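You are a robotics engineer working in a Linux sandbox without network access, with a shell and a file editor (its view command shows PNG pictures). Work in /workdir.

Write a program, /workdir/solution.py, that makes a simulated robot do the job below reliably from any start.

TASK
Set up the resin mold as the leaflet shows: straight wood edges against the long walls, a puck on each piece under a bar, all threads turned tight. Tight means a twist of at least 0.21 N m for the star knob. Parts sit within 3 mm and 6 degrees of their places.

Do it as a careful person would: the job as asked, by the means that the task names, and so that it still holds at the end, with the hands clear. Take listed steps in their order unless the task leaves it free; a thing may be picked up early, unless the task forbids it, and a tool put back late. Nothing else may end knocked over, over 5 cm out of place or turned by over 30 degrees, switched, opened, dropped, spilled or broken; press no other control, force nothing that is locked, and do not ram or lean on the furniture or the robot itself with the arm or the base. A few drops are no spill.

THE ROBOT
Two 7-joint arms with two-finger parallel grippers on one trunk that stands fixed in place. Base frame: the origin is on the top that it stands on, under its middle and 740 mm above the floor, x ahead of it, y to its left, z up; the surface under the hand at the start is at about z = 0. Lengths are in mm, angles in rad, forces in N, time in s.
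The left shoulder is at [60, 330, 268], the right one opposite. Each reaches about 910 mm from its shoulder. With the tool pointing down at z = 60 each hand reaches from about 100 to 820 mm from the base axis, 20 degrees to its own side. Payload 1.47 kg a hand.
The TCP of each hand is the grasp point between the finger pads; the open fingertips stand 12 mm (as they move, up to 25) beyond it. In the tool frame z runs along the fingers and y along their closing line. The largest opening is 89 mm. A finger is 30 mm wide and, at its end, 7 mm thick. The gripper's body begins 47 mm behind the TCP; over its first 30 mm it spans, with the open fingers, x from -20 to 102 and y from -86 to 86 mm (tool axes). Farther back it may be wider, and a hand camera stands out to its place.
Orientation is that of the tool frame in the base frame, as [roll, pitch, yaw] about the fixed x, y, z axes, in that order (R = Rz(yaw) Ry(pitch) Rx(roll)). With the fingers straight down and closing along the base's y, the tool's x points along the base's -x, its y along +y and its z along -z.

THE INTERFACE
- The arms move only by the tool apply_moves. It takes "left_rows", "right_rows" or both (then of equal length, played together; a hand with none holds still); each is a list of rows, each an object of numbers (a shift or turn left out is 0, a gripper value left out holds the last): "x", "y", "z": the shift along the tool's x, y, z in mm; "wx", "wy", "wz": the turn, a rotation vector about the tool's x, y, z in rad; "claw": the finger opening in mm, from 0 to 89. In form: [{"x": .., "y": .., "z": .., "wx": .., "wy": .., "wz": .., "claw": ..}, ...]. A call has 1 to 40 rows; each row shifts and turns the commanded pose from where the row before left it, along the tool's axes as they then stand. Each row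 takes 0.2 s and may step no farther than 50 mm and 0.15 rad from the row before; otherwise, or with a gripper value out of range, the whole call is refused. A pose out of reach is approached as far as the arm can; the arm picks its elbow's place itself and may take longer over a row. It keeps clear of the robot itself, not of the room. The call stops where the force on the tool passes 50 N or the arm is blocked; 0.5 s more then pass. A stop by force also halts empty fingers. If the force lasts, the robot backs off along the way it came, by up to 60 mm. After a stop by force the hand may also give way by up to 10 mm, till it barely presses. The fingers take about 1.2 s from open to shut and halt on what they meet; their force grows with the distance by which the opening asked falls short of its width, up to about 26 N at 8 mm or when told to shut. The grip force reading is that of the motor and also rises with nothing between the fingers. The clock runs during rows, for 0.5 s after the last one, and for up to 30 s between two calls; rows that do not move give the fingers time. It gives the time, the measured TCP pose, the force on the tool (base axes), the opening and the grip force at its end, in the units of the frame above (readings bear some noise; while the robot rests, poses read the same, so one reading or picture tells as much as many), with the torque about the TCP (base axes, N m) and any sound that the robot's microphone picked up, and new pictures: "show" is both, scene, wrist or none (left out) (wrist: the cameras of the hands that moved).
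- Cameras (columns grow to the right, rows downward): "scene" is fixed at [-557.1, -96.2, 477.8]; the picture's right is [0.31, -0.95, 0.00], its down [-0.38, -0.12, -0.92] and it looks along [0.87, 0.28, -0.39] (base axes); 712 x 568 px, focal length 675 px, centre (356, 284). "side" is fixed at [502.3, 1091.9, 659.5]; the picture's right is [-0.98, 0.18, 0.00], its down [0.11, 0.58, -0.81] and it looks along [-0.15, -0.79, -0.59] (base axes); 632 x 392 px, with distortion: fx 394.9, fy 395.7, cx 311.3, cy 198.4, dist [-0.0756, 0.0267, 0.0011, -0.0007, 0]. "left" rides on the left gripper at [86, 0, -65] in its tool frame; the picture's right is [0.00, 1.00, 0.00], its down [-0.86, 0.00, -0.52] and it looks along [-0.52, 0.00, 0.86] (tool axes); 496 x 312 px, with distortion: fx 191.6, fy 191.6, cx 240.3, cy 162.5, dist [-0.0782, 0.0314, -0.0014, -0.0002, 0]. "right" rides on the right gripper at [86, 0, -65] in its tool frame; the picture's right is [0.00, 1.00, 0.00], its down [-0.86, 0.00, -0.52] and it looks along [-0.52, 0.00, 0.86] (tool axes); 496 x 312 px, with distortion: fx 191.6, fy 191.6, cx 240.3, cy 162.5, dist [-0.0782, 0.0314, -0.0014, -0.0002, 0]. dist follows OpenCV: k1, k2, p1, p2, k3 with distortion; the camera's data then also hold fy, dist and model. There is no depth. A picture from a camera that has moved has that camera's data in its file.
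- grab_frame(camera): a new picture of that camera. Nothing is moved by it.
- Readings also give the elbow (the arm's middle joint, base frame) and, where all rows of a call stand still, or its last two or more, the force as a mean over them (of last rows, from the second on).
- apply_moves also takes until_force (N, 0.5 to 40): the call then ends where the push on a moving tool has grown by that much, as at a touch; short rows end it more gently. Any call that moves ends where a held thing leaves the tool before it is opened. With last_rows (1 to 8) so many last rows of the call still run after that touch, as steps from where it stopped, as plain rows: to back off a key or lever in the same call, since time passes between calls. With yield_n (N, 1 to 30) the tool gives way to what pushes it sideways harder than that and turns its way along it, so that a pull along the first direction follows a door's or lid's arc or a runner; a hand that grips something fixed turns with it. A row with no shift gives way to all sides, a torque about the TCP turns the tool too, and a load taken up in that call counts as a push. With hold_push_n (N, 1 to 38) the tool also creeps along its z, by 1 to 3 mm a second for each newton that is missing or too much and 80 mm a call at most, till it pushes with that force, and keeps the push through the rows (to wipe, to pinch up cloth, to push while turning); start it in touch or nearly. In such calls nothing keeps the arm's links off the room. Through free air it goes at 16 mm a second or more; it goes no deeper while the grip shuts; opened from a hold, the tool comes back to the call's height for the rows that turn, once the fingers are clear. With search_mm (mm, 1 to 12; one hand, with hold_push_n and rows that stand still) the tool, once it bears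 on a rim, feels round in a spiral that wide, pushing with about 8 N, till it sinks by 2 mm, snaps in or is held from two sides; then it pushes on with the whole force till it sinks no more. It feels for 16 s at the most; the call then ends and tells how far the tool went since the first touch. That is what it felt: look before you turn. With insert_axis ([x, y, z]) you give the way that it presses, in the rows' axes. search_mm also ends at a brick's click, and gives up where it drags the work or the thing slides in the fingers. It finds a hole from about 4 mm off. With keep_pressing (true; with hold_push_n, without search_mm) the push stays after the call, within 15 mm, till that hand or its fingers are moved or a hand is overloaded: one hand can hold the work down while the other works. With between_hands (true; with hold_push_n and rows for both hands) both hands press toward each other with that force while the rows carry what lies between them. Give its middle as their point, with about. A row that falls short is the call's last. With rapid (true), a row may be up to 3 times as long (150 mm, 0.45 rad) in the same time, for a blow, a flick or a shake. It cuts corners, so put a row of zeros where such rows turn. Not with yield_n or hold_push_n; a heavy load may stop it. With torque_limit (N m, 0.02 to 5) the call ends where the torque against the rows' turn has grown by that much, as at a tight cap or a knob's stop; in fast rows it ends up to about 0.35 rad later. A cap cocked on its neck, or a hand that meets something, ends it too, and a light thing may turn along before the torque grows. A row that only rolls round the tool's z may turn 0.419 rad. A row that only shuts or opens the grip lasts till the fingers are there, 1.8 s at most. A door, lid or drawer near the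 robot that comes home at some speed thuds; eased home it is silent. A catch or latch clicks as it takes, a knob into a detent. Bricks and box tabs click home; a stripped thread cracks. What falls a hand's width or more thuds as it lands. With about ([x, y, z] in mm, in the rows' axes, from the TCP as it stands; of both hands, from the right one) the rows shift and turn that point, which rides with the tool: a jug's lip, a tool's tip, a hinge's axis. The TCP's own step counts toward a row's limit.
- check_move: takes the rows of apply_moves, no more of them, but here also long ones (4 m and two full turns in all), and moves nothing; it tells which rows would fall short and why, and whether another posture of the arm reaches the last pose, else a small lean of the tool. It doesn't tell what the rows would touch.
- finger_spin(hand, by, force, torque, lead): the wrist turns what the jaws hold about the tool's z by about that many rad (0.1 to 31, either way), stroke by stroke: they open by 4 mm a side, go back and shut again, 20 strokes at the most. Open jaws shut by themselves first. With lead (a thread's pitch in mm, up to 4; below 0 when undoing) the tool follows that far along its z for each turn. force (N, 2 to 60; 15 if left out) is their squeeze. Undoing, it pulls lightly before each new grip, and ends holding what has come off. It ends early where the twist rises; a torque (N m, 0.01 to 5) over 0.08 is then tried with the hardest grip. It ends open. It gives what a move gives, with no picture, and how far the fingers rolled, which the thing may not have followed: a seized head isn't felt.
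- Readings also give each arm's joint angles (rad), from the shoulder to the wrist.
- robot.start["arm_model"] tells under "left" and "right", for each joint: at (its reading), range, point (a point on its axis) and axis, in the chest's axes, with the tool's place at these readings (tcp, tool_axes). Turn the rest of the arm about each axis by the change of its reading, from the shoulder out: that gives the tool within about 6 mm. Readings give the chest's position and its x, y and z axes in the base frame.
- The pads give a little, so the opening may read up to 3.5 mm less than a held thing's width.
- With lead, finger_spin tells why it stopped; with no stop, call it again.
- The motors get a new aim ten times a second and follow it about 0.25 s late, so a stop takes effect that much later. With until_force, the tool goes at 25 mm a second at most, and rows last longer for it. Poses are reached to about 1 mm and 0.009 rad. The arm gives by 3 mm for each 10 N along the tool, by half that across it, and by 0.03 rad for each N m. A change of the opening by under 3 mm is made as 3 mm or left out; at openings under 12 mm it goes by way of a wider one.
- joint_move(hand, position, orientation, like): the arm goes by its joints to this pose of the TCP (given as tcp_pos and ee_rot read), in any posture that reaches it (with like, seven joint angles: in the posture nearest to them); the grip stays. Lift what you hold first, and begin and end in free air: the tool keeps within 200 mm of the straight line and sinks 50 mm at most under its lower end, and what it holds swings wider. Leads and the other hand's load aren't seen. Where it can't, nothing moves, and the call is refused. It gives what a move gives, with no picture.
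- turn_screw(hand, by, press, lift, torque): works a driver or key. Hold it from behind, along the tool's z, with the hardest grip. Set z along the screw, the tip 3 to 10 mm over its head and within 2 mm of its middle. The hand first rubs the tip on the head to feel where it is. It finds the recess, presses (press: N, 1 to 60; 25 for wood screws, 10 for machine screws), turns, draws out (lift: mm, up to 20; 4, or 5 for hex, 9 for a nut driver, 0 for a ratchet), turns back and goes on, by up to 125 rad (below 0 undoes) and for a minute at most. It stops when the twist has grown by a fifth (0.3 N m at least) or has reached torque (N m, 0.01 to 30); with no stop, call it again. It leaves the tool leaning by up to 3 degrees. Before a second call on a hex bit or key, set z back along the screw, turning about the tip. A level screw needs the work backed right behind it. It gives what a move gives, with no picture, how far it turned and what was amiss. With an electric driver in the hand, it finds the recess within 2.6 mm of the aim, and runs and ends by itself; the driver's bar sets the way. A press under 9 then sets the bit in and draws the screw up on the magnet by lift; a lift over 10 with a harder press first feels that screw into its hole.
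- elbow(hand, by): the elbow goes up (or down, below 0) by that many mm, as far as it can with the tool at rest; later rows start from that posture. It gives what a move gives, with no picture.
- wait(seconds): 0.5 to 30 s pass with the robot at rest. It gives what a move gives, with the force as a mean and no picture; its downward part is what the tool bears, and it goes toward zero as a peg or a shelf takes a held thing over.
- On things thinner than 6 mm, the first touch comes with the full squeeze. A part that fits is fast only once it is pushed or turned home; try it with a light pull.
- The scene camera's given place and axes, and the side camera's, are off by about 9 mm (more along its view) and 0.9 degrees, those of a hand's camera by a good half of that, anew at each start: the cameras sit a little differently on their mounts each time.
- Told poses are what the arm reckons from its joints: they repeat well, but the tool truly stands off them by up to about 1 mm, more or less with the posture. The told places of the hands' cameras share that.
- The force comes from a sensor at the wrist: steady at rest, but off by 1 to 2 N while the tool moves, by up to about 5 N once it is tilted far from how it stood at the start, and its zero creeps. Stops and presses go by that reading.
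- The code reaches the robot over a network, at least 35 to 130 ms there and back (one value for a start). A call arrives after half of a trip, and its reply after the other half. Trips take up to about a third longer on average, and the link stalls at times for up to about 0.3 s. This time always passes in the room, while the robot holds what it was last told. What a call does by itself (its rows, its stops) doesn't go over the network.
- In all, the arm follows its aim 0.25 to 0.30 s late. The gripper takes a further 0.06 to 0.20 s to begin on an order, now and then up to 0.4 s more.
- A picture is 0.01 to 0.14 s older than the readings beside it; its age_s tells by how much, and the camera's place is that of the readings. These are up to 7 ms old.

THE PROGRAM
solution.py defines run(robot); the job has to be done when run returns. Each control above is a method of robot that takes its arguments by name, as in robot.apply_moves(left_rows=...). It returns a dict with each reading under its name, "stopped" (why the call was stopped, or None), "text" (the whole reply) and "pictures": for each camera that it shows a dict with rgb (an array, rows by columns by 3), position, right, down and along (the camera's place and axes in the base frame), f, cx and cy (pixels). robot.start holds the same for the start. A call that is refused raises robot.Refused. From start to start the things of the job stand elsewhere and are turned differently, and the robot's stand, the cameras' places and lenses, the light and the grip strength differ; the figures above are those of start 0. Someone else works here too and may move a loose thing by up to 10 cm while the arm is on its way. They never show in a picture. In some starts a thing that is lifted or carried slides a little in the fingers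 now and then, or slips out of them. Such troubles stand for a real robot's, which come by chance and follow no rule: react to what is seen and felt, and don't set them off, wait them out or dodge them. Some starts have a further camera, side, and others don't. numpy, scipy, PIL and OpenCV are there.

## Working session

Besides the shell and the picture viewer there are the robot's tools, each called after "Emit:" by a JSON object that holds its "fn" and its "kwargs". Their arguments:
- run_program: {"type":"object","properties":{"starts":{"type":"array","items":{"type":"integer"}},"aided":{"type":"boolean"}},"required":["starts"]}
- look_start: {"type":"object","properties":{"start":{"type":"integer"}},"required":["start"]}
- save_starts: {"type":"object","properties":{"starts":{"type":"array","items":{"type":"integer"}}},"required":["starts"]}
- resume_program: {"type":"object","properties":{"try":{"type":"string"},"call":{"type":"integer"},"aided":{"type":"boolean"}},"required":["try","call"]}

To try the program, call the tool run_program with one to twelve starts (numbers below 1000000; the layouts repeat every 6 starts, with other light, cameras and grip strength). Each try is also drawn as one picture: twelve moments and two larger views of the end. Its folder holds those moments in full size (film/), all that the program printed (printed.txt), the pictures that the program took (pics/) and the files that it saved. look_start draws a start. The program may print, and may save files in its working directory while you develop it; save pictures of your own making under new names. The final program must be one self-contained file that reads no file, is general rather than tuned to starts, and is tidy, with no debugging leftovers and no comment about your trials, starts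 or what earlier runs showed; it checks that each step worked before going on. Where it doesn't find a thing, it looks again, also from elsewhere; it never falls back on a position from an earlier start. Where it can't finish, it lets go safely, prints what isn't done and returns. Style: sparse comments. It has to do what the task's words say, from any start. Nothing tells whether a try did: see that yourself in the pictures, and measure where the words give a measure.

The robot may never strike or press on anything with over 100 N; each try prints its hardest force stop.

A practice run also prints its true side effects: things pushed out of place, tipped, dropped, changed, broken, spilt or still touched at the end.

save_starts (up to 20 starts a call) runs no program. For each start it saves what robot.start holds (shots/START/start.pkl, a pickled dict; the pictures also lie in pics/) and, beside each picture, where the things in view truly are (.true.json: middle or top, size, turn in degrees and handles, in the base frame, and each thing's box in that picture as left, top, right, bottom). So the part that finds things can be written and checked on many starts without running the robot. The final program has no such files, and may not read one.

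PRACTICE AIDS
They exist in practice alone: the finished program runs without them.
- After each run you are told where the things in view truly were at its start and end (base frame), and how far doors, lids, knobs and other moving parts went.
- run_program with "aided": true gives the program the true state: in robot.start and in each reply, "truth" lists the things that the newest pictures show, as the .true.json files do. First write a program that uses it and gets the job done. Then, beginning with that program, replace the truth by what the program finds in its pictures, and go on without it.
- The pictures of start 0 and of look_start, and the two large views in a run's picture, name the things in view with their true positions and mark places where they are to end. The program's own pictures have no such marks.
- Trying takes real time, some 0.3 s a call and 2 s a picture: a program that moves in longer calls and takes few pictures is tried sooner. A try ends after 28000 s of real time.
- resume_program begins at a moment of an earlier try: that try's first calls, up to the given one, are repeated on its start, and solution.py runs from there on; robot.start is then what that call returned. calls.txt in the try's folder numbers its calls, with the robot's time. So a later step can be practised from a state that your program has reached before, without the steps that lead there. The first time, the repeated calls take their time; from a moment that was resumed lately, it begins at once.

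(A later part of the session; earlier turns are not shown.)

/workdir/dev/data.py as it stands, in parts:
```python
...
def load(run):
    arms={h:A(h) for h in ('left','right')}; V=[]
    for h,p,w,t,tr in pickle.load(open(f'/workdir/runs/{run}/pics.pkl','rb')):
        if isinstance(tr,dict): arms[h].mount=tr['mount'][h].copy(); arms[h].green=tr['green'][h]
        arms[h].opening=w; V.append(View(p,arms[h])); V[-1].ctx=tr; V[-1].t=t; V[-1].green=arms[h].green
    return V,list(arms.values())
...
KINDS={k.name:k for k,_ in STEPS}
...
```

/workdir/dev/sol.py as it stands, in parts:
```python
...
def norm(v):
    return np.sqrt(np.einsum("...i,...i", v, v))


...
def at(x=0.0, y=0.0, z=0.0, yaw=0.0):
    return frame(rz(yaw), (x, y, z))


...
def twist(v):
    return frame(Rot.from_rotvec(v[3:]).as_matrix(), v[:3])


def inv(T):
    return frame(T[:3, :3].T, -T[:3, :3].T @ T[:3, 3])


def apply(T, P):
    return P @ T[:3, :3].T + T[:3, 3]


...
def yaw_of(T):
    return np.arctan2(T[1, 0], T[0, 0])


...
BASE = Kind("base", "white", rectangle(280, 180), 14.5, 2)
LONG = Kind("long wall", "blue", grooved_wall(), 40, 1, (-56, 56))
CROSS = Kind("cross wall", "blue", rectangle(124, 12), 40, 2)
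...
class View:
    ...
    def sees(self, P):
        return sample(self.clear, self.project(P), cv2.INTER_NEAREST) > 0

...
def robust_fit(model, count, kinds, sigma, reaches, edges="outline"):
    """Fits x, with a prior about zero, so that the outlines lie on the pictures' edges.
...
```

```bash
cd /workdir && awk '/^.*(walnut|maple) piece (left|right)/{f=1} f' runs/038_start106/log.txt | grep -v "pinch\|free z\|@\|left at\|rests\|traces" | cut -c1-135 | tail -n +63 | head -36; grep -h "fingers\|\[(" runs/038_start{98,105,106}/log.txt | grep -v turned | sed 's/\[(.*)\]//'; cat dev/t_lat.py | head -40
```

```text
c341 p90 after lowering [0.1 0.4 0.0|2 -0 -6]
c343 p91 held [0.0 0.0 0.0|0 0 0] 6 [1.6 -0.7 4.7|1 17 -4] 43
c343 p91 trouble the maple piece has turned in the fingers
c347 p92 held [0.0 -0.0 0.0|0 0 0] 18 [-8.8 0.3 -11.3|-1 398 -0] 91
c350 p93 before lowering: told [0.3 -0.3 -0.1|-5 7 5] aim [-0.1 -0.1 -0.4|-3 5 4] bias [0.38 -0.36 0.52]
c351 p93 left -0.98
c351 p93 after lowering [0.1 0.4 -0.0|-3 2 4]
c358 p95 base [-1.1 0.0 0.6|0 -0 -3] 495 [0.24 0.34] 495 495 490
c360 p96 maple piece right [160 43] -> [349 143] slot 0.50 1.60 3.50 [1.47 0.16 -0.17 2.5 0.06 0.48 0.2] [0.15 0.78 1 1.9 -0.83 0.94 -2
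c372 p99 held [-0.1 0.2 0.0|-0 -1 2] 74 [2.3 0.2 -1.5|-1 -24 -0] 88
c372 p99 base [1.4 -0.1 0.2|0 0 1] 190 [0.43 0.39]
c372 p99 off [-1.5 0.5 -0.0|4 -3 1]
c375 p100 held [-0.2 0.0 -0.1|-0 -0 2] 59 [2.3 0.1 -1.5|-0 -23 -1] 81
c375 p100 base [0.5 -0.1 -0.0|-0 0 1] 162 [0.45 0.37]
c375 p100 off [-1.2 0.3 -0.0|2 -26 3]
c377 p101 before lowering: told [0.6 0.5 0.0|0 1 -6] aim [0.0 0.3 0.1|-0 2 -4] bias [0.63 -0.44 0.49]
c378 p101 left 37.01
c379 p101 left 26.01
c380 p101 left 25.61
c380 p101 after lowering [-0.7 0.6 -0.0|0 -3 -4]
c382 p102 held [0.0 -0.0 0.0|0 0 0] 9 [1.8 -0.7 5.2|1 13 -4] 42
c382 p102 trouble the maple piece has turned in the fingers
c386 p103 held [0.1 -0.1 0.0|0 0 0] 18 [-7.0 0.3 -13.1|-0 384 -0] 85
c389 p104 before lowering: told [0.8 1.0 -0.3|2 6 -1] aim [0.5 0.4 -0.6|1 4 -1] bias [0.48 -0.5 0.47]
c390 p104 left -1.95
c390 p104 after lowering [1.5 0.9 -0.6|2 1 0]
c397 p106 base [-1.5 0.2 0.6|-0 -0 -5] 502 [0.25 0.35] 499 502 501
c399 p107 maple piece right [164 47] -> [348 143] slot 0.50 1.60 3.50 [1.08 0.18 0.21 2.48 -0.08 0.49 0.29] [0.15 0.78 1 1.91 -0.82 0.9
c411 p110 held [0.5 0.0 0.3|-0 -0 1] 70 [2.4 0.1 -0.7|-1 -18 -3] 88
c411 p110 base [1.3 -0.0 0.1|-0 0 2] 189 [0.44 0.4]
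c411 p110 off [-2.2 0.8 -0.0|2 -0 0]
c414 p111 held [-0.1 0.0 0.0|-0 -0 0] 62 [1.9 0.1 -1.0|-1 -20 -2] 80
c414 p111 base [0.7 -0.1 -0.1|-0 0 1] 162 [0.43 0.35]
c414 p111 off [0.1 0.0 0.0|2 -0 1]
c416 p112 before lowering: told [0.6 -0.2 0.0|2 -2 1] aim [0.2 -0.1 0.3|1 -0 1] bias [0.54 -0.37 0.49]
c417 p112 left -0.35
c37 p16 fingers left -0.05
c37 p16 fingers right -2.35
c48 p21  [2.0 3.7 1.9|0 4 4] [-7.1 0.9 -11.4|13 13 -7]
c39 p17 fingers left -0.30
c39 p17 fingers right 4.10
c48 p21  [3.2 -2.8 7.7|3 1 8] [-0.9 -3.4 3.5|-8 -13 10]
c31 p13 fingers left 0.50
c31 p13 fingers right 0.75
c46 p19  [1.7 -3.4 -4.9|3 -0 -10] [4.1 -6.3 -8.4|6 -4 -5]
from data import *
import glob,sys
from collections import defaultdict
for d in sorted(sum([glob.glob(f'/workdir/runs/{a}*') for a in sys.argv[1:]],[])):
    try: V,arms=load(d.split('/')[-1])
    except Exception as e: continue
    D=defaultdict(list)
    for v in V:
        c=v.ctx
        if not c or not c['held'][v.hand]: continue
        k,ih=c['held'][v.hand]; kind=KINDS[k]
        if abs(ih[2,2])<0.9: continue
        ih=ih.copy(); ih[1,3]=0
        T0=v.tool@ih
        turns=np.r_[1,1,1,np.full(3,bool(kind.ways))]
        T,n=fit_pose([v],kind,T0,turns*[1,3,1,.002,.002,.004],(6,3,2),'all')
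        if kind not in WOOD: D[v.hand,k[:5]].append((inv(v.tool)@T)[1,3])
    for h in('left','right'):
        print(d.split('/')[-1],h,' '.join(f'{k}:{np.median(x):5.2f}~{np.std(x):.2f}({len(x)})' for (hh,k),x in D.items() if hh==h))
```

```bash
cd /workdir/dev && cat data.py && cat > t_cal.py <<'E'
from data import *
import sys
np.set_printoptions(precision=1,suppress=True,linewidth=200)
def free_mold(v,base,walls,edges='all'):
    def model(y):
        T=base@twist(y[:6])
        return [(v,v.pose,p) for p in (T,*[T@s@at(dx,dy,0,t) for (k,s),(dx,dy,t) in zip(walls,y[6:].reshape(-1,3))])]
    sigma=[4,4,4,.02,.02,.02]+[.4,.4,.005]*len(walls)
    x,sp,c=robust_fit(model,len(sigma),[BASE]+[k for k,_ in walls],sigma,(8,4,3,2,2),edges)
    return base@twist(x[:6]),x[:6],sp[:6],c
if __name__=='__main__':
  V,arms=load(sys.argv[1]); K=np.array([1,1,1,1e3,1e3,1e3])
  base0=next(v.ctx['base'] for v in V if v.ctx and len(v.ctx['parts'])==19)
  for i,v in enumerate(V):
    c=v.ctx
    if not c or v.hand!=sys.argv[2] or not v.sees(base0[None,:3,3])[0] and norm(v.tool[:2,3]-base0[:2,3])>120: continue
    if c['base'] is None or len(c['parts'])<19: base,walls=base0,[]
    else: base,walls=c['base'],[(KINDS[k],s) for k,p,s in c['parts'] if s is not None and KINDS[k] in(LONG,CROSS)]
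    v.mount=V[-1].ctx['mount'][v.hand]
    T,x,sp,n=free_mold(v,base,walls,'all' if walls else 'top')
    tilt=v.tool[:3,:3].T@base[:3,:3]@np.r_[x[3:5],0]
    print(i,c['stack'][-2:],'tool',apply(inv(base),v.tool[:3,3]).round(),'head %.0f tilt %.2f'%(np.degrees(yaw_of(inv(base)@v.tool)),np.arccos(-v.tool[2,2])),'res',x*K,'sp',(sp*K)[2:5],n,'tilt in tool',tilt*1e3)
E
OMP_NUM_THREADS=1 python t_cal.py 038_start98 right | cut -c1-230
```

```text
from fake import *
class A:
    def __init__(s,n): s.name=n; s.mount=np.zeros(6); s.green=np.array([115.,140,112]); s.opening=89
def load(run):
    arms={h:A(h) for h in ('left','right')}; V=[]
    for h,p,w,t,tr in pickle.load(open(f'/workdir/runs/{run}/pics.pkl','rb')):
        if isinstance(tr,dict): arms[h].mount=tr['mount'][h].copy(); arms[h].green=tr['green'][h]
        arms[h].opening=w; V.append(View(p,arms[h])); V[-1].ctx=tr; V[-1].t=t; V[-1].green=arms[h].green
    return V,list(arms.values())
RUNS=['010_start%d'%s for s in (12,33,9,10,32,49)]
def lay(run): return true_parts(truth(int(run.split('start')[1])%6))
np.set_printoptions(precision=3,suppress=True,linewidth=170)
def drawmap(W,V=None,extra=(),k=.5,lo=(-300,-800),hi=(1150,850)):
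    c=grid(lo,hi,1/k); P=lifted(c,1.); im=np.zeros(c.shape[:2]+(3,),np.uint8)
    im[W.lookup(W.inset,P,-1)>0]=(60,60,60); im[W.lookup(np.float32(W.bare),P,0)>.5]=(90,150,90)
    if W.clutter is not None:
        h=W.lookup(np.float32((W.clutter<0).sum(2)),P,0); m=h>.3; im[m]=np.c_[np.minimum(255,120+h[m]*8),h[m]*9,h[m]*0]
        im[abs(W.leaflet_distance(P))<2]=(255,255,255); im[abs(c@W.wall[:2]-W.wall[2])<2]=(255,0,255)
    im[abs(W.stand_distance(P))<2]=(200,200,255)
    im=np.ascontiguousarray(im)
    for parts,col in ((extra,(255,255,0)),(W.parts+[Part(BASE,W.base)],(0,255,255))):
        for p in parts: cv2.polylines(im,[np.int32((apply(p.pose,lifted(p.kind.outline,0))[:,:2]-lo)[:,::-1]*k)],True,col)
    return im.transpose(1,0,2)[::-1]
KINDS={k.name:k for k,_ in STEPS}
def overlay(v,items,reach=3,k=2.5,edges="outline"):
    im=cv2.resize(np.uint8(v.rgb*(0.6+0.4*v.clear[...,None])),None,fx=k,fy=k,interpolation=cv2.INTER_CUBIC)
    for kind,T in items:
        for z in (kind.foot,kind.height):
            for u in v.project(apply(T,lifted(kind.points,z))): cv2.circle(im,np.int32((u+.5)*k-.5+.5).tolist(),0,(255,255,0),1)
        P,u,n=edge_matches(v,kind,T,reach,edges)
        for x in u: cv2.circle(im,np.int32((x+.5)*k-.5+.5).tolist(),1,(255,0,0),-1)
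    return im
6 ['look', 'rows'] tool [292. 245. 330.] head 107 tilt 0.00 res [ 1.1  1.1 -2.3  5.8 -5.7  1.5] sp [ 2.4 11.6 11.1] 130 tilt in tool [-7.2  3.9  0. ]
8 ['look', 'rows'] tool [293. 245. 330.] head 18 tilt 0.00 res [ 1.1 -1.2 -0.3 -2.9 -4.   0. ] sp [ 2.6 12.  16.5] 86 tilt in tool [-4.   2.9  0. ]
13 ['look', 'rows'] tool [ 25.  -5. 128.] head -13 tilt 0.00 res [-0.1  1.6  2.5 -6.1 -2.4  2.2] sp [0.6 5.4 1.7] 248 tilt in tool [-5.4  3.7 -0. ]
14 ['look', 'rows'] tool [  9. -30. 172.] head 107 tilt 0.50 res [ 1.6  1.7  2.6  8.6 -5.4 -2.3] sp [0.8 6.4 4.7] 253 tilt in tool [-6.8  6.5 -3.7]
15 ['look', 'rows'] tool [ 33.  -7. 126.] head 168 tilt 0.50 res [ 2.2  2.9  2.   9.8  3.3 -1.9] sp [0.6 4.1 3.5] 236 tilt in tool [-7.8  5.3 -4.3]
16 ['look', 'rows'] tool [  7.  32. 171.] head -103 tilt 0.50 res [-0.2  3.6  1.8 -3.5  8.8 -1.2] sp [0.8 6.  5.4] 248 tilt in tool [-6.9  5.3 -3.8]
54 ['look', 'rows'] tool [ 71. -20. 142.] head -180 tilt 0.26 res [ 0.8  2.7  3.6 15.2 -3.6  1.2] sp [0.6 3.6 7.2] 636 tilt in tool [-14.7  -3.6  -3.9]
55 ['look', 'rows'] tool [ 72. -19.  94.] head 180 tilt 0.27 res [ 0.8  0.6  2.8 17.4  2.7  5.1] sp [0.4 3.3 5.1] 527 tilt in tool [-16.8   2.8  -4.7]
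56 ['lower', 'rows'] tool [ 72. -20.  95.] head 180 tilt 0.27 res [ 0.1 -0.   3.  15.5  2.3 -0.2] sp [0.4 3.3 5.1] 533 tilt in tool [-14.9   2.4  -4.2]
57 ['look', 'rows'] tool [ 72. -20. 142.] head 180 tilt 0.27 res [-0.6 -0.2  3.2 11.5 -3.3 -4.1] sp [0.5 3.8 3.7] 748 tilt in tool [-11.1  -3.3  -3. ]
58 ['look', 'rows'] tool [ 65. -47. 133.] head 180 tilt 0.00 res [-1.1 -0.1  3.7 11.6 -0.7  1.6] sp [0.4 3.8 3.2] 749 tilt in tool [-11.6  -0.7   0. ]
59 ['look', 'rows'] tool [ 66. -47. 134.] head -180 tilt 0.00 res [-0.3  0.   3.7  0.4 -1.  -0.2] sp [0.4 4.1 3.1] 799 tilt in tool [-0.4 -1.   0. ]
60 ['look', 'rows'] tool [ 65. -47. 134.] head -180 tilt 0.00 res [-0.7  0.   3.7  1.9  1.  -0.6] sp [0.4 4.4 3.3] 763 tilt in tool [-1.9  1.  -0. ]
61 ['look', 'rows'] tool [ 66. -47. 134.] head -180 tilt 0.00 res [-0.3  0.2  3.5  8.5 -1.3  0.5] sp [0.4 3.9 3.3] 740 tilt in tool [-8.5 -1.3  0. ]
62 ['look', 'rows'] tool [ 289. -205.  140.] head 17 tilt 0.01 res [ -3.6  -1.2  -0.3 -10.6   3.7  14. ] sp [0.7 4.1 3.3] 499 tilt in tool [-9.1 -6.6  0.1]
63 ['look', 'rows'] tool [ 288. -204.   70.] head 17 tilt 0.00 res [-3.3 -2.3  1.5 -7.4 10.7  2.5] sp [1.4 5.2 9.8] 192 tilt in tool [ -3.9 -12.4  -0.1]
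64 ['look', 'rows'] tool [-36. -19. 140.] head 0 tilt 0.00 res [-0.8 -1.5  2.7  3.5 -2.6  3.2] sp [0.5 4.1 4. ] 613 tilt in tool [ 3.5  2.6 -0. ]
65 ['look', 'rows'] tool [-34. -20.  93.] head -0 tilt 0.01 res [ 0.  -0.   2.5  7.  -2.4 -1. ] sp [0.3 3.4 2.9] 534 tilt in tool [7.  2.4 0.1]
66 ['lower', 'rows'] tool [-35. -20.  93.] head -1 tilt 0.02 res [ 0.3  0.2  2.8  6.8 -3.5 -1.5] sp [0.3 3.7 2.9] 508 tilt in tool [6.8 3.4 0.1]
67 ['look', 'rows'] tool [-35. -20. 101.] head -1 tilt 0.02 res [ 0.9  0.1  2.6  6.  -1.4 -0.9] sp [0.3 3.8 2.8] 546 tilt in tool [6.  1.3 0.1]
68 ['look', 'rows'] tool [ 290. -204.  139.] head 17 tilt 0.00 res [-2.4  1.3 -1.4 -3.8 -1.9  4.2] sp [0.4 2.5 1.7] 818 tilt in tool [-4.2  0.8  0. ]
69 ['lower', 'rows'] tool [ 288. -203.   52.] head 17 tilt 0.01 res [ 1.3 -2.5  2.7 -6.1  5.9  4.5] sp [ 1.8  7.9 12. ] 137 tilt in tool [-4.2 -7.4 -0.1]
70 ['look', 'rows'] tool [ 288. -203.  138.] head 17 tilt 0.02 res [-2.5  1.3 -1.6 -3.  -1.6  5.7] sp [0.6 3.  3.1] 603 tilt in tool [-3.3  0.7 -0.1]
71 ['look', 'rows'] tool [ 19.  22. 241.] head -133 tilt 0.50 res [ 1.4  2.1  1.9 -0.1  3.6 -5. ] sp [0.5 4.3 3.6] 1260 tilt in tool [-2.3  2.6 -1.2]
73 ['look', 'rows'] tool [ 285. -205.  139.] head 17 tilt 0.00 res [-3.6 -0.7 -1.2 -5.7 -1.8 10.1] sp [0.8 4.3 3.7] 488 tilt in tool [-6.   0.1  0. ]
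74 ['look', 'rows'] tool [ 285. -206.   71.] head 17 tilt 0.00 res [-2.3 -3.5  2.3 -7.8 12.7  3.8] sp [1.3 5.3 9.2] 201 tilt in tool [ -3.7 -14.5   0.1]
75 ['look', 'rows'] tool [-40. -19. 139.] head 0 tilt 0.00 res [-0.1 -2.2  2.5  3.  -3.6  4.6] sp [0.5 4.1 4. ] 595 tilt in tool [ 3.   3.6 -0. ]
76 ['look', 'rows'] tool [-40. -21.  92.] head -0 tilt 0.02 res [-0.  -0.1  2.7  6.2 -1.9  2.1] sp [0.3 3.7 3. ] 511 tilt in tool [6.2 1.9 0.1]
77 ['lower', 'rows'] tool [-41. -20.  92.] head -0 tilt 0.02 res [-0.1  0.   2.7  5.9 -0.8 -1. ] sp [0.3 3.7 2.9] 520 tilt in tool [5.9 0.8 0.1]
78 ['look', 'rows'] tool [ 19.  22. 242.] head -133 tilt 0.50 res [ 1.7  1.6  1.8  1.7 10.3 -4.6] sp [0.5 4.7 3.8] 1169 tilt in tool [-7.6  5.8 -4.2]
79 ['look', 'rows'] tool [-21.   1. 191.] head -133 tilt 0.50 res [ 0.4  0.8  1.8  5.9 11.2 -6.7] sp [0.4 4.3 3.7] 1076 tilt in tool [-10.7   3.3  -5.8]
```

```bash
cd /workdir && ls && cmp solution.py final_v4.py; wc -l solution.py src/*.py && tail -n 20 dev/ends.txt && cat tools/chk2.py
```

```text
dev
final_v1.py
final_v2.py
final_v3.py
final_v4.py
pics
runs
shots
solution.py
src
src_ctx10
src_ctx11
src_ctx12
src_ctx13
src_ctx5
src_ctx8
start0
tools
view
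  2130 solution.py
   247 src/m1_geo.py
   131 src/m2_kin.py
   413 src/m3_vision.py
   157 src/m4_world.py
   342 src/m5_arm.py
   863 src/m6_job.py
  4283 total
88 373 197 -133.8 L 324 245 -134 422 150 47 C 450 279 -134 373 197 -134 295 117 -134 W 307 182 -134 385 264 -134 M 438 212 47 361 130 47 P 441 210 305 185 384 265 364 128 B 411 238 46 334 156 -134
89 380 164 -132.5 L 430 118 48 329 209 -133 C 380 163 -132 456 247 -132 305 80 -132 W 314 147 -133 390 230 -133 M 444 179 48 369 96 48 P 373 95 313 151 448 177 388 231 B 418 204 -132 343 122 48
90 388 200 -128.6 L 334 242 -129 441 157 52 C 458 287 -128 388 200 -129 317 112 -129 W 394 266 -129 323 179 -129 M 381 132 51 451 220 52 P 322 182 385 130 454 218 392 268 B 353 156 52 423 243 52
91 384 145 -138.4 L 338 196 -138 429 94 42 C 384 145 -139 467 220 -139 299 71 42 W 316 135 -139 400 211 -138 M 365 80 41 450 154 42 P 314 138 368 78 452 152 398 212 B 426 182 42 342 108 42
92 371 217 -137 L 324 268 -137 417 168 43 C 453 294 43 371 218 44 288 141 -137 W 304 205 -138 386 283 -137 M 437 229 43 354 152 43 P 301 210 438 227 356 151 384 286 B 412 255 43 329 180 43
93 439 -155 -40 L 395 -208 -40 483 -104 140 C 526 -227 -40 440 -155 -40 354 -83 140 W 373 -148 -40 459 -221 -40 M 508 -164 140 421 -92 140 P 509 -161 457 -222 423 -89 371 -149 B 397 -119 140 483 -191 140
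94 373 198 -134 L 323 245 -134 421 150 46 C 451 278 -134 372 197 -134 294 118 -134 W 307 182 -135 384 264 -134 M 360 131 46 437 211 46 P 441 209 305 186 383 266 362 129 B 412 238 46 334 157 -134
96 388 202 -128 L 442 160 52 335 245 -128 C 457 291 -128 389 201 -128 319 113 -128 W 393 270 -128 324 180 -128 M 383 134 52 452 222 52 P 321 182 456 221 391 271 387 133 B 354 158 52 423 246 52
97 384 144 -138.6 L 339 196 -139 430 93 42 C 385 144 -139 301 69 -138 468 219 -138 W 317 135 -139 402 210 -139 M 450 153 42 367 79 42 P 315 139 452 152 369 76 400 211 B 426 182 41 343 107 41
95 379 163 -132.3 L 430 117 48 328 209 -132 C 379 163 -132 454 246 -132 303 80 -132 W 313 146 -132 388 230 -132 M 444 179 48 369 96 48 P 372 93 311 149 387 230 446 177 B 417 204 -132 342 121 48
98 369 216 -136 L 321 265 -136 415 168 44 C 449 294 44 368 216 44 287 138 -136 W 302 204 -136 382 281 -136 M 434 228 44 353 150 44 P 300 207 437 226 357 148 381 285 B 409 255 44 328 178 44
99 438 -156 -40.6 L 394 -207 -41 482 -104 140 C 524 -228 -41 438 -155 140 353 -82 139 W 372 -147 -41 457 -221 -41 M 420 -91 140 506 -164 140 P 422 -88 454 -223 507 -161 370 -149 B 396 -119 139 481 -192 139
100 373 195 -134.6 L 324 243 -135 421 147 46 C 451 276 -135 373 195 -134 295 114 -135 W 307 182 -135 385 261 -135 M 438 209 46 359 128 46 P 440 207 305 183 383 264 363 125 B 412 235 45 334 155 -135
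101 379 158 -132.7 L 428 112 48 328 205 -133 C 379 158 -133 454 241 -133 302 76 -133 W 312 142 -133 389 225 -133 M 443 173 48 367 91 47 P 370 89 311 145 445 172 387 226 B 417 199 -133 341 117 47
102 388 199 -129 L 440 156 51 334 242 -129 C 458 287 -129 387 199 -129 317 112 -129 W 393 266 -129 323 178 -129 M 380 131 51 451 218 51 P 391 268 454 217 321 181 384 130 B 423 242 -129 352 155 51
98 370 216 -137 L 323 266 -137 416 165 43 C 452 292 43 370 215 43 289 138 -137 W 302 205 -137 385 281 -137 M 436 226 43 354 149 43 P 383 284 356 147 302 208 438 225 B 412 254 43 329 178 43
103 384 144 -138.7 L 339 195 -139 429 93 42 C 385 143 -139 300 69 -139 469 218 -139 W 317 134 -139 402 208 -139 M 366 78 42 450 153 42 P 316 137 453 150 369 76 400 211 B 342 107 -139 427 180 -139
104 369 218 -138 L 322 268 -138 414 168 42 C 451 293 42 368 218 42 285 142 -138 W 302 205 -138 385 281 -138 M 434 227 42 351 152 42 P 300 209 438 226 354 150 383 286 B 410 255 42 328 180 42
105 439 -154 -41.4 L 485 -103 139 394 -205 -42 C 524 -228 -42 355 -80 -42 440 -154 -42 W 373 -145 -42 457 -220 -42 M 507 -164 139 423 -90 139 P 423 -86 456 -222 508 -160 371 -148 B 396 -118 139 481 -191 139
106 374 196 -133.6 L 324 243 -134 422 149 47 C 451 277 -134 374 196 -133 296 115 -134 W 308 181 -134 384 262 -134 M 438 211 47 361 129 47 P 441 210 384 265 307 183 363 129 B 412 237 47 336 156 -134
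"""like chk.py, but the base pose is refined (within its rounding) from walls and bars; prints offsets per slot and their statistics"""
import sys,re,numpy as np
np.set_printoptions(precision=1,suppress=True,linewidth=200)
S={'L':[(0,68),(0,-68)],'C':[(x,0) for x in(0,-112,112)],'W':[(x,-37.5) for x in(-56,56)],'M':[(x,37.5) for x in(-56,56)],'P':[(x,y) for x in(-56,56) for y in(-40,40)],'B':[(x,0) for x in(-56,56)]}
A={}
for l in sys.stdin:
    t=l.split()
    if not t: continue
    b0=np.array(list(map(float,t[1:4]))); items=[]
    for k,body in re.findall(r'([LCWMPB])([-\d\s.]+)',' '.join(t[4:])):
        v=list(map(float,body.split())); n=2 if k=='P' else 3
        items+=[(k,*v[i:i+2]) for i in range(0,len(v),n)]
    def offs(b):
        c,s=np.cos(np.radians(b[2])),np.sin(np.radians(b[2])); o={}
        for k,x,y in items:
            u,v=c*(x-b[0])+s*(y-b[1]),-s*(x-b[0])+c*(y-b[1]); sl=min(S[k],key=lambda q:np.hypot(q[0]-u,q[1]-v)); o[k,sl]=np.array([u-sl[0],v-sl[1]])
        return o
    b0=min((b0,b0+[0,0,180]),key=lambda b:sum(np.hypot(*o) for o in offs(b).values()))
    G=[b0+[x,y,a] for x in(-.4,-.2,0,.2,.4) for y in(-.4,-.2,0,.2,.4) for a in np.arange(-.5,.51,.1)]
    b=min(G,key=lambda b:sum(o@o for (k,_),o in offs(b).items() if k in 'LCB')+2*((b-b0)[:2]**2).sum()); o=offs(b)
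    print(t[0],len(o),' '.join(f'{k} {max(np.hypot(*x) for (kk,_),x in o.items() if kk==k):.1f}' for k in S),'|',*[o[k] for k in sorted(o) if k[0] in 'PM'])
    for k,x in o.items(): A.setdefault(k,[]).append(x)
for k in sorted(A): print(k,np.mean(A[k],0),np.std(A[k],0))
```

```bash
cd /workdir && tail -n 6 dev/ends.txt | python tools/chk2.py
```

```text
102 15 L 0.8 C 1.0 W 1.1 M 1.7 P 0.8 B 0.6 | [ 1.3 -0.2] [ 1.6 -0.6] [ 0.2 -0.8] [0.2 0.3] [-0.1 -0.4] [-0.1  0.6]
98 15 L 1.2 C 1.2 W 1.7 M 1.3 P 1.5 B 0.9 | [ 0.8 -0.1] [1.3 0.1] [-0.1 -1.2] [ 0.1 -0.5] [-1.  -1.1] [1.2 0.4]
103 15 L 0.6 C 0.8 W 1.0 M 1.4 P 0.6 B 0.8 | [ 0.5 -1.3] [ 1.1 -0.4] [-0.2 -0.3] [0.2 0.5] [-0.3 -0.2] [0.2 0.6]
104 15 L 0.7 C 0.9 W 2.7 M 1.6 P 1.1 B 0.8 | [ 1.5 -0.2] [ 1.4 -0.8] [-0.6 -0.7] [-0.8  0.7] [0.6 0.2] [0.5 0.2]
105 15 L 1.0 C 0.8 W 0.8 M 1.5 P 1.3 B 1.3 | [1.5 0.1] [ 1.5 -0.2] [ 0.6 -0.3] [-1.1  0.6] [1.3 0.1] [-0.4  1. ]
106 15 L 0.8 C 0.4 W 1.3 M 1.4 P 1.2 B 1.1 | [ 0.8 -1.2] [ 1.3 -0.2] [-0.9 -0. ] [-0.5 -0.8] [-0.4  1. ] [-0.1 -1.2]
('B', (-56, 0)) [-0.1  0.1] [0.4 0.7]
('B', (56, 0)) [-0.2 -0. ] [0.5 0.5]
('C', (-112, 0)) [-0.2 -0. ] [0.4 0.3]
('C', (0, 0)) [0.3 0.2] [0.3 0.5]
('C', (112, 0)) [0.4 0.2] [0.3 0.5]
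('L', (0, -68)) [ 0.2 -0.5] [0.4 0.3]
('L', (0, 68)) [ 0.5 -0.1] [0.4 0.5]
('M', (-56, 37.5)) [ 1.1 -0.5] [0.4 0.5]
('M', (56, 37.5)) [ 1.4 -0.3] [0.2 0.3]
('P', (-56, -40)) [-0.2 -0.5] [0.5 0.4]
('P', (-56, 40)) [-0.3  0.1] [0.5 0.6]
('P', (56, -40)) [ 0.  -0.1] [0.7 0.6]
('P', (56, 40)) [0.2 0.3] [0.5 0.7]
('W', (-56, -37.5)) [0.7 0.4] [0.4 0.8]
('W', (56, -37.5)) [1.  0.3] [0.4 1. ]
```

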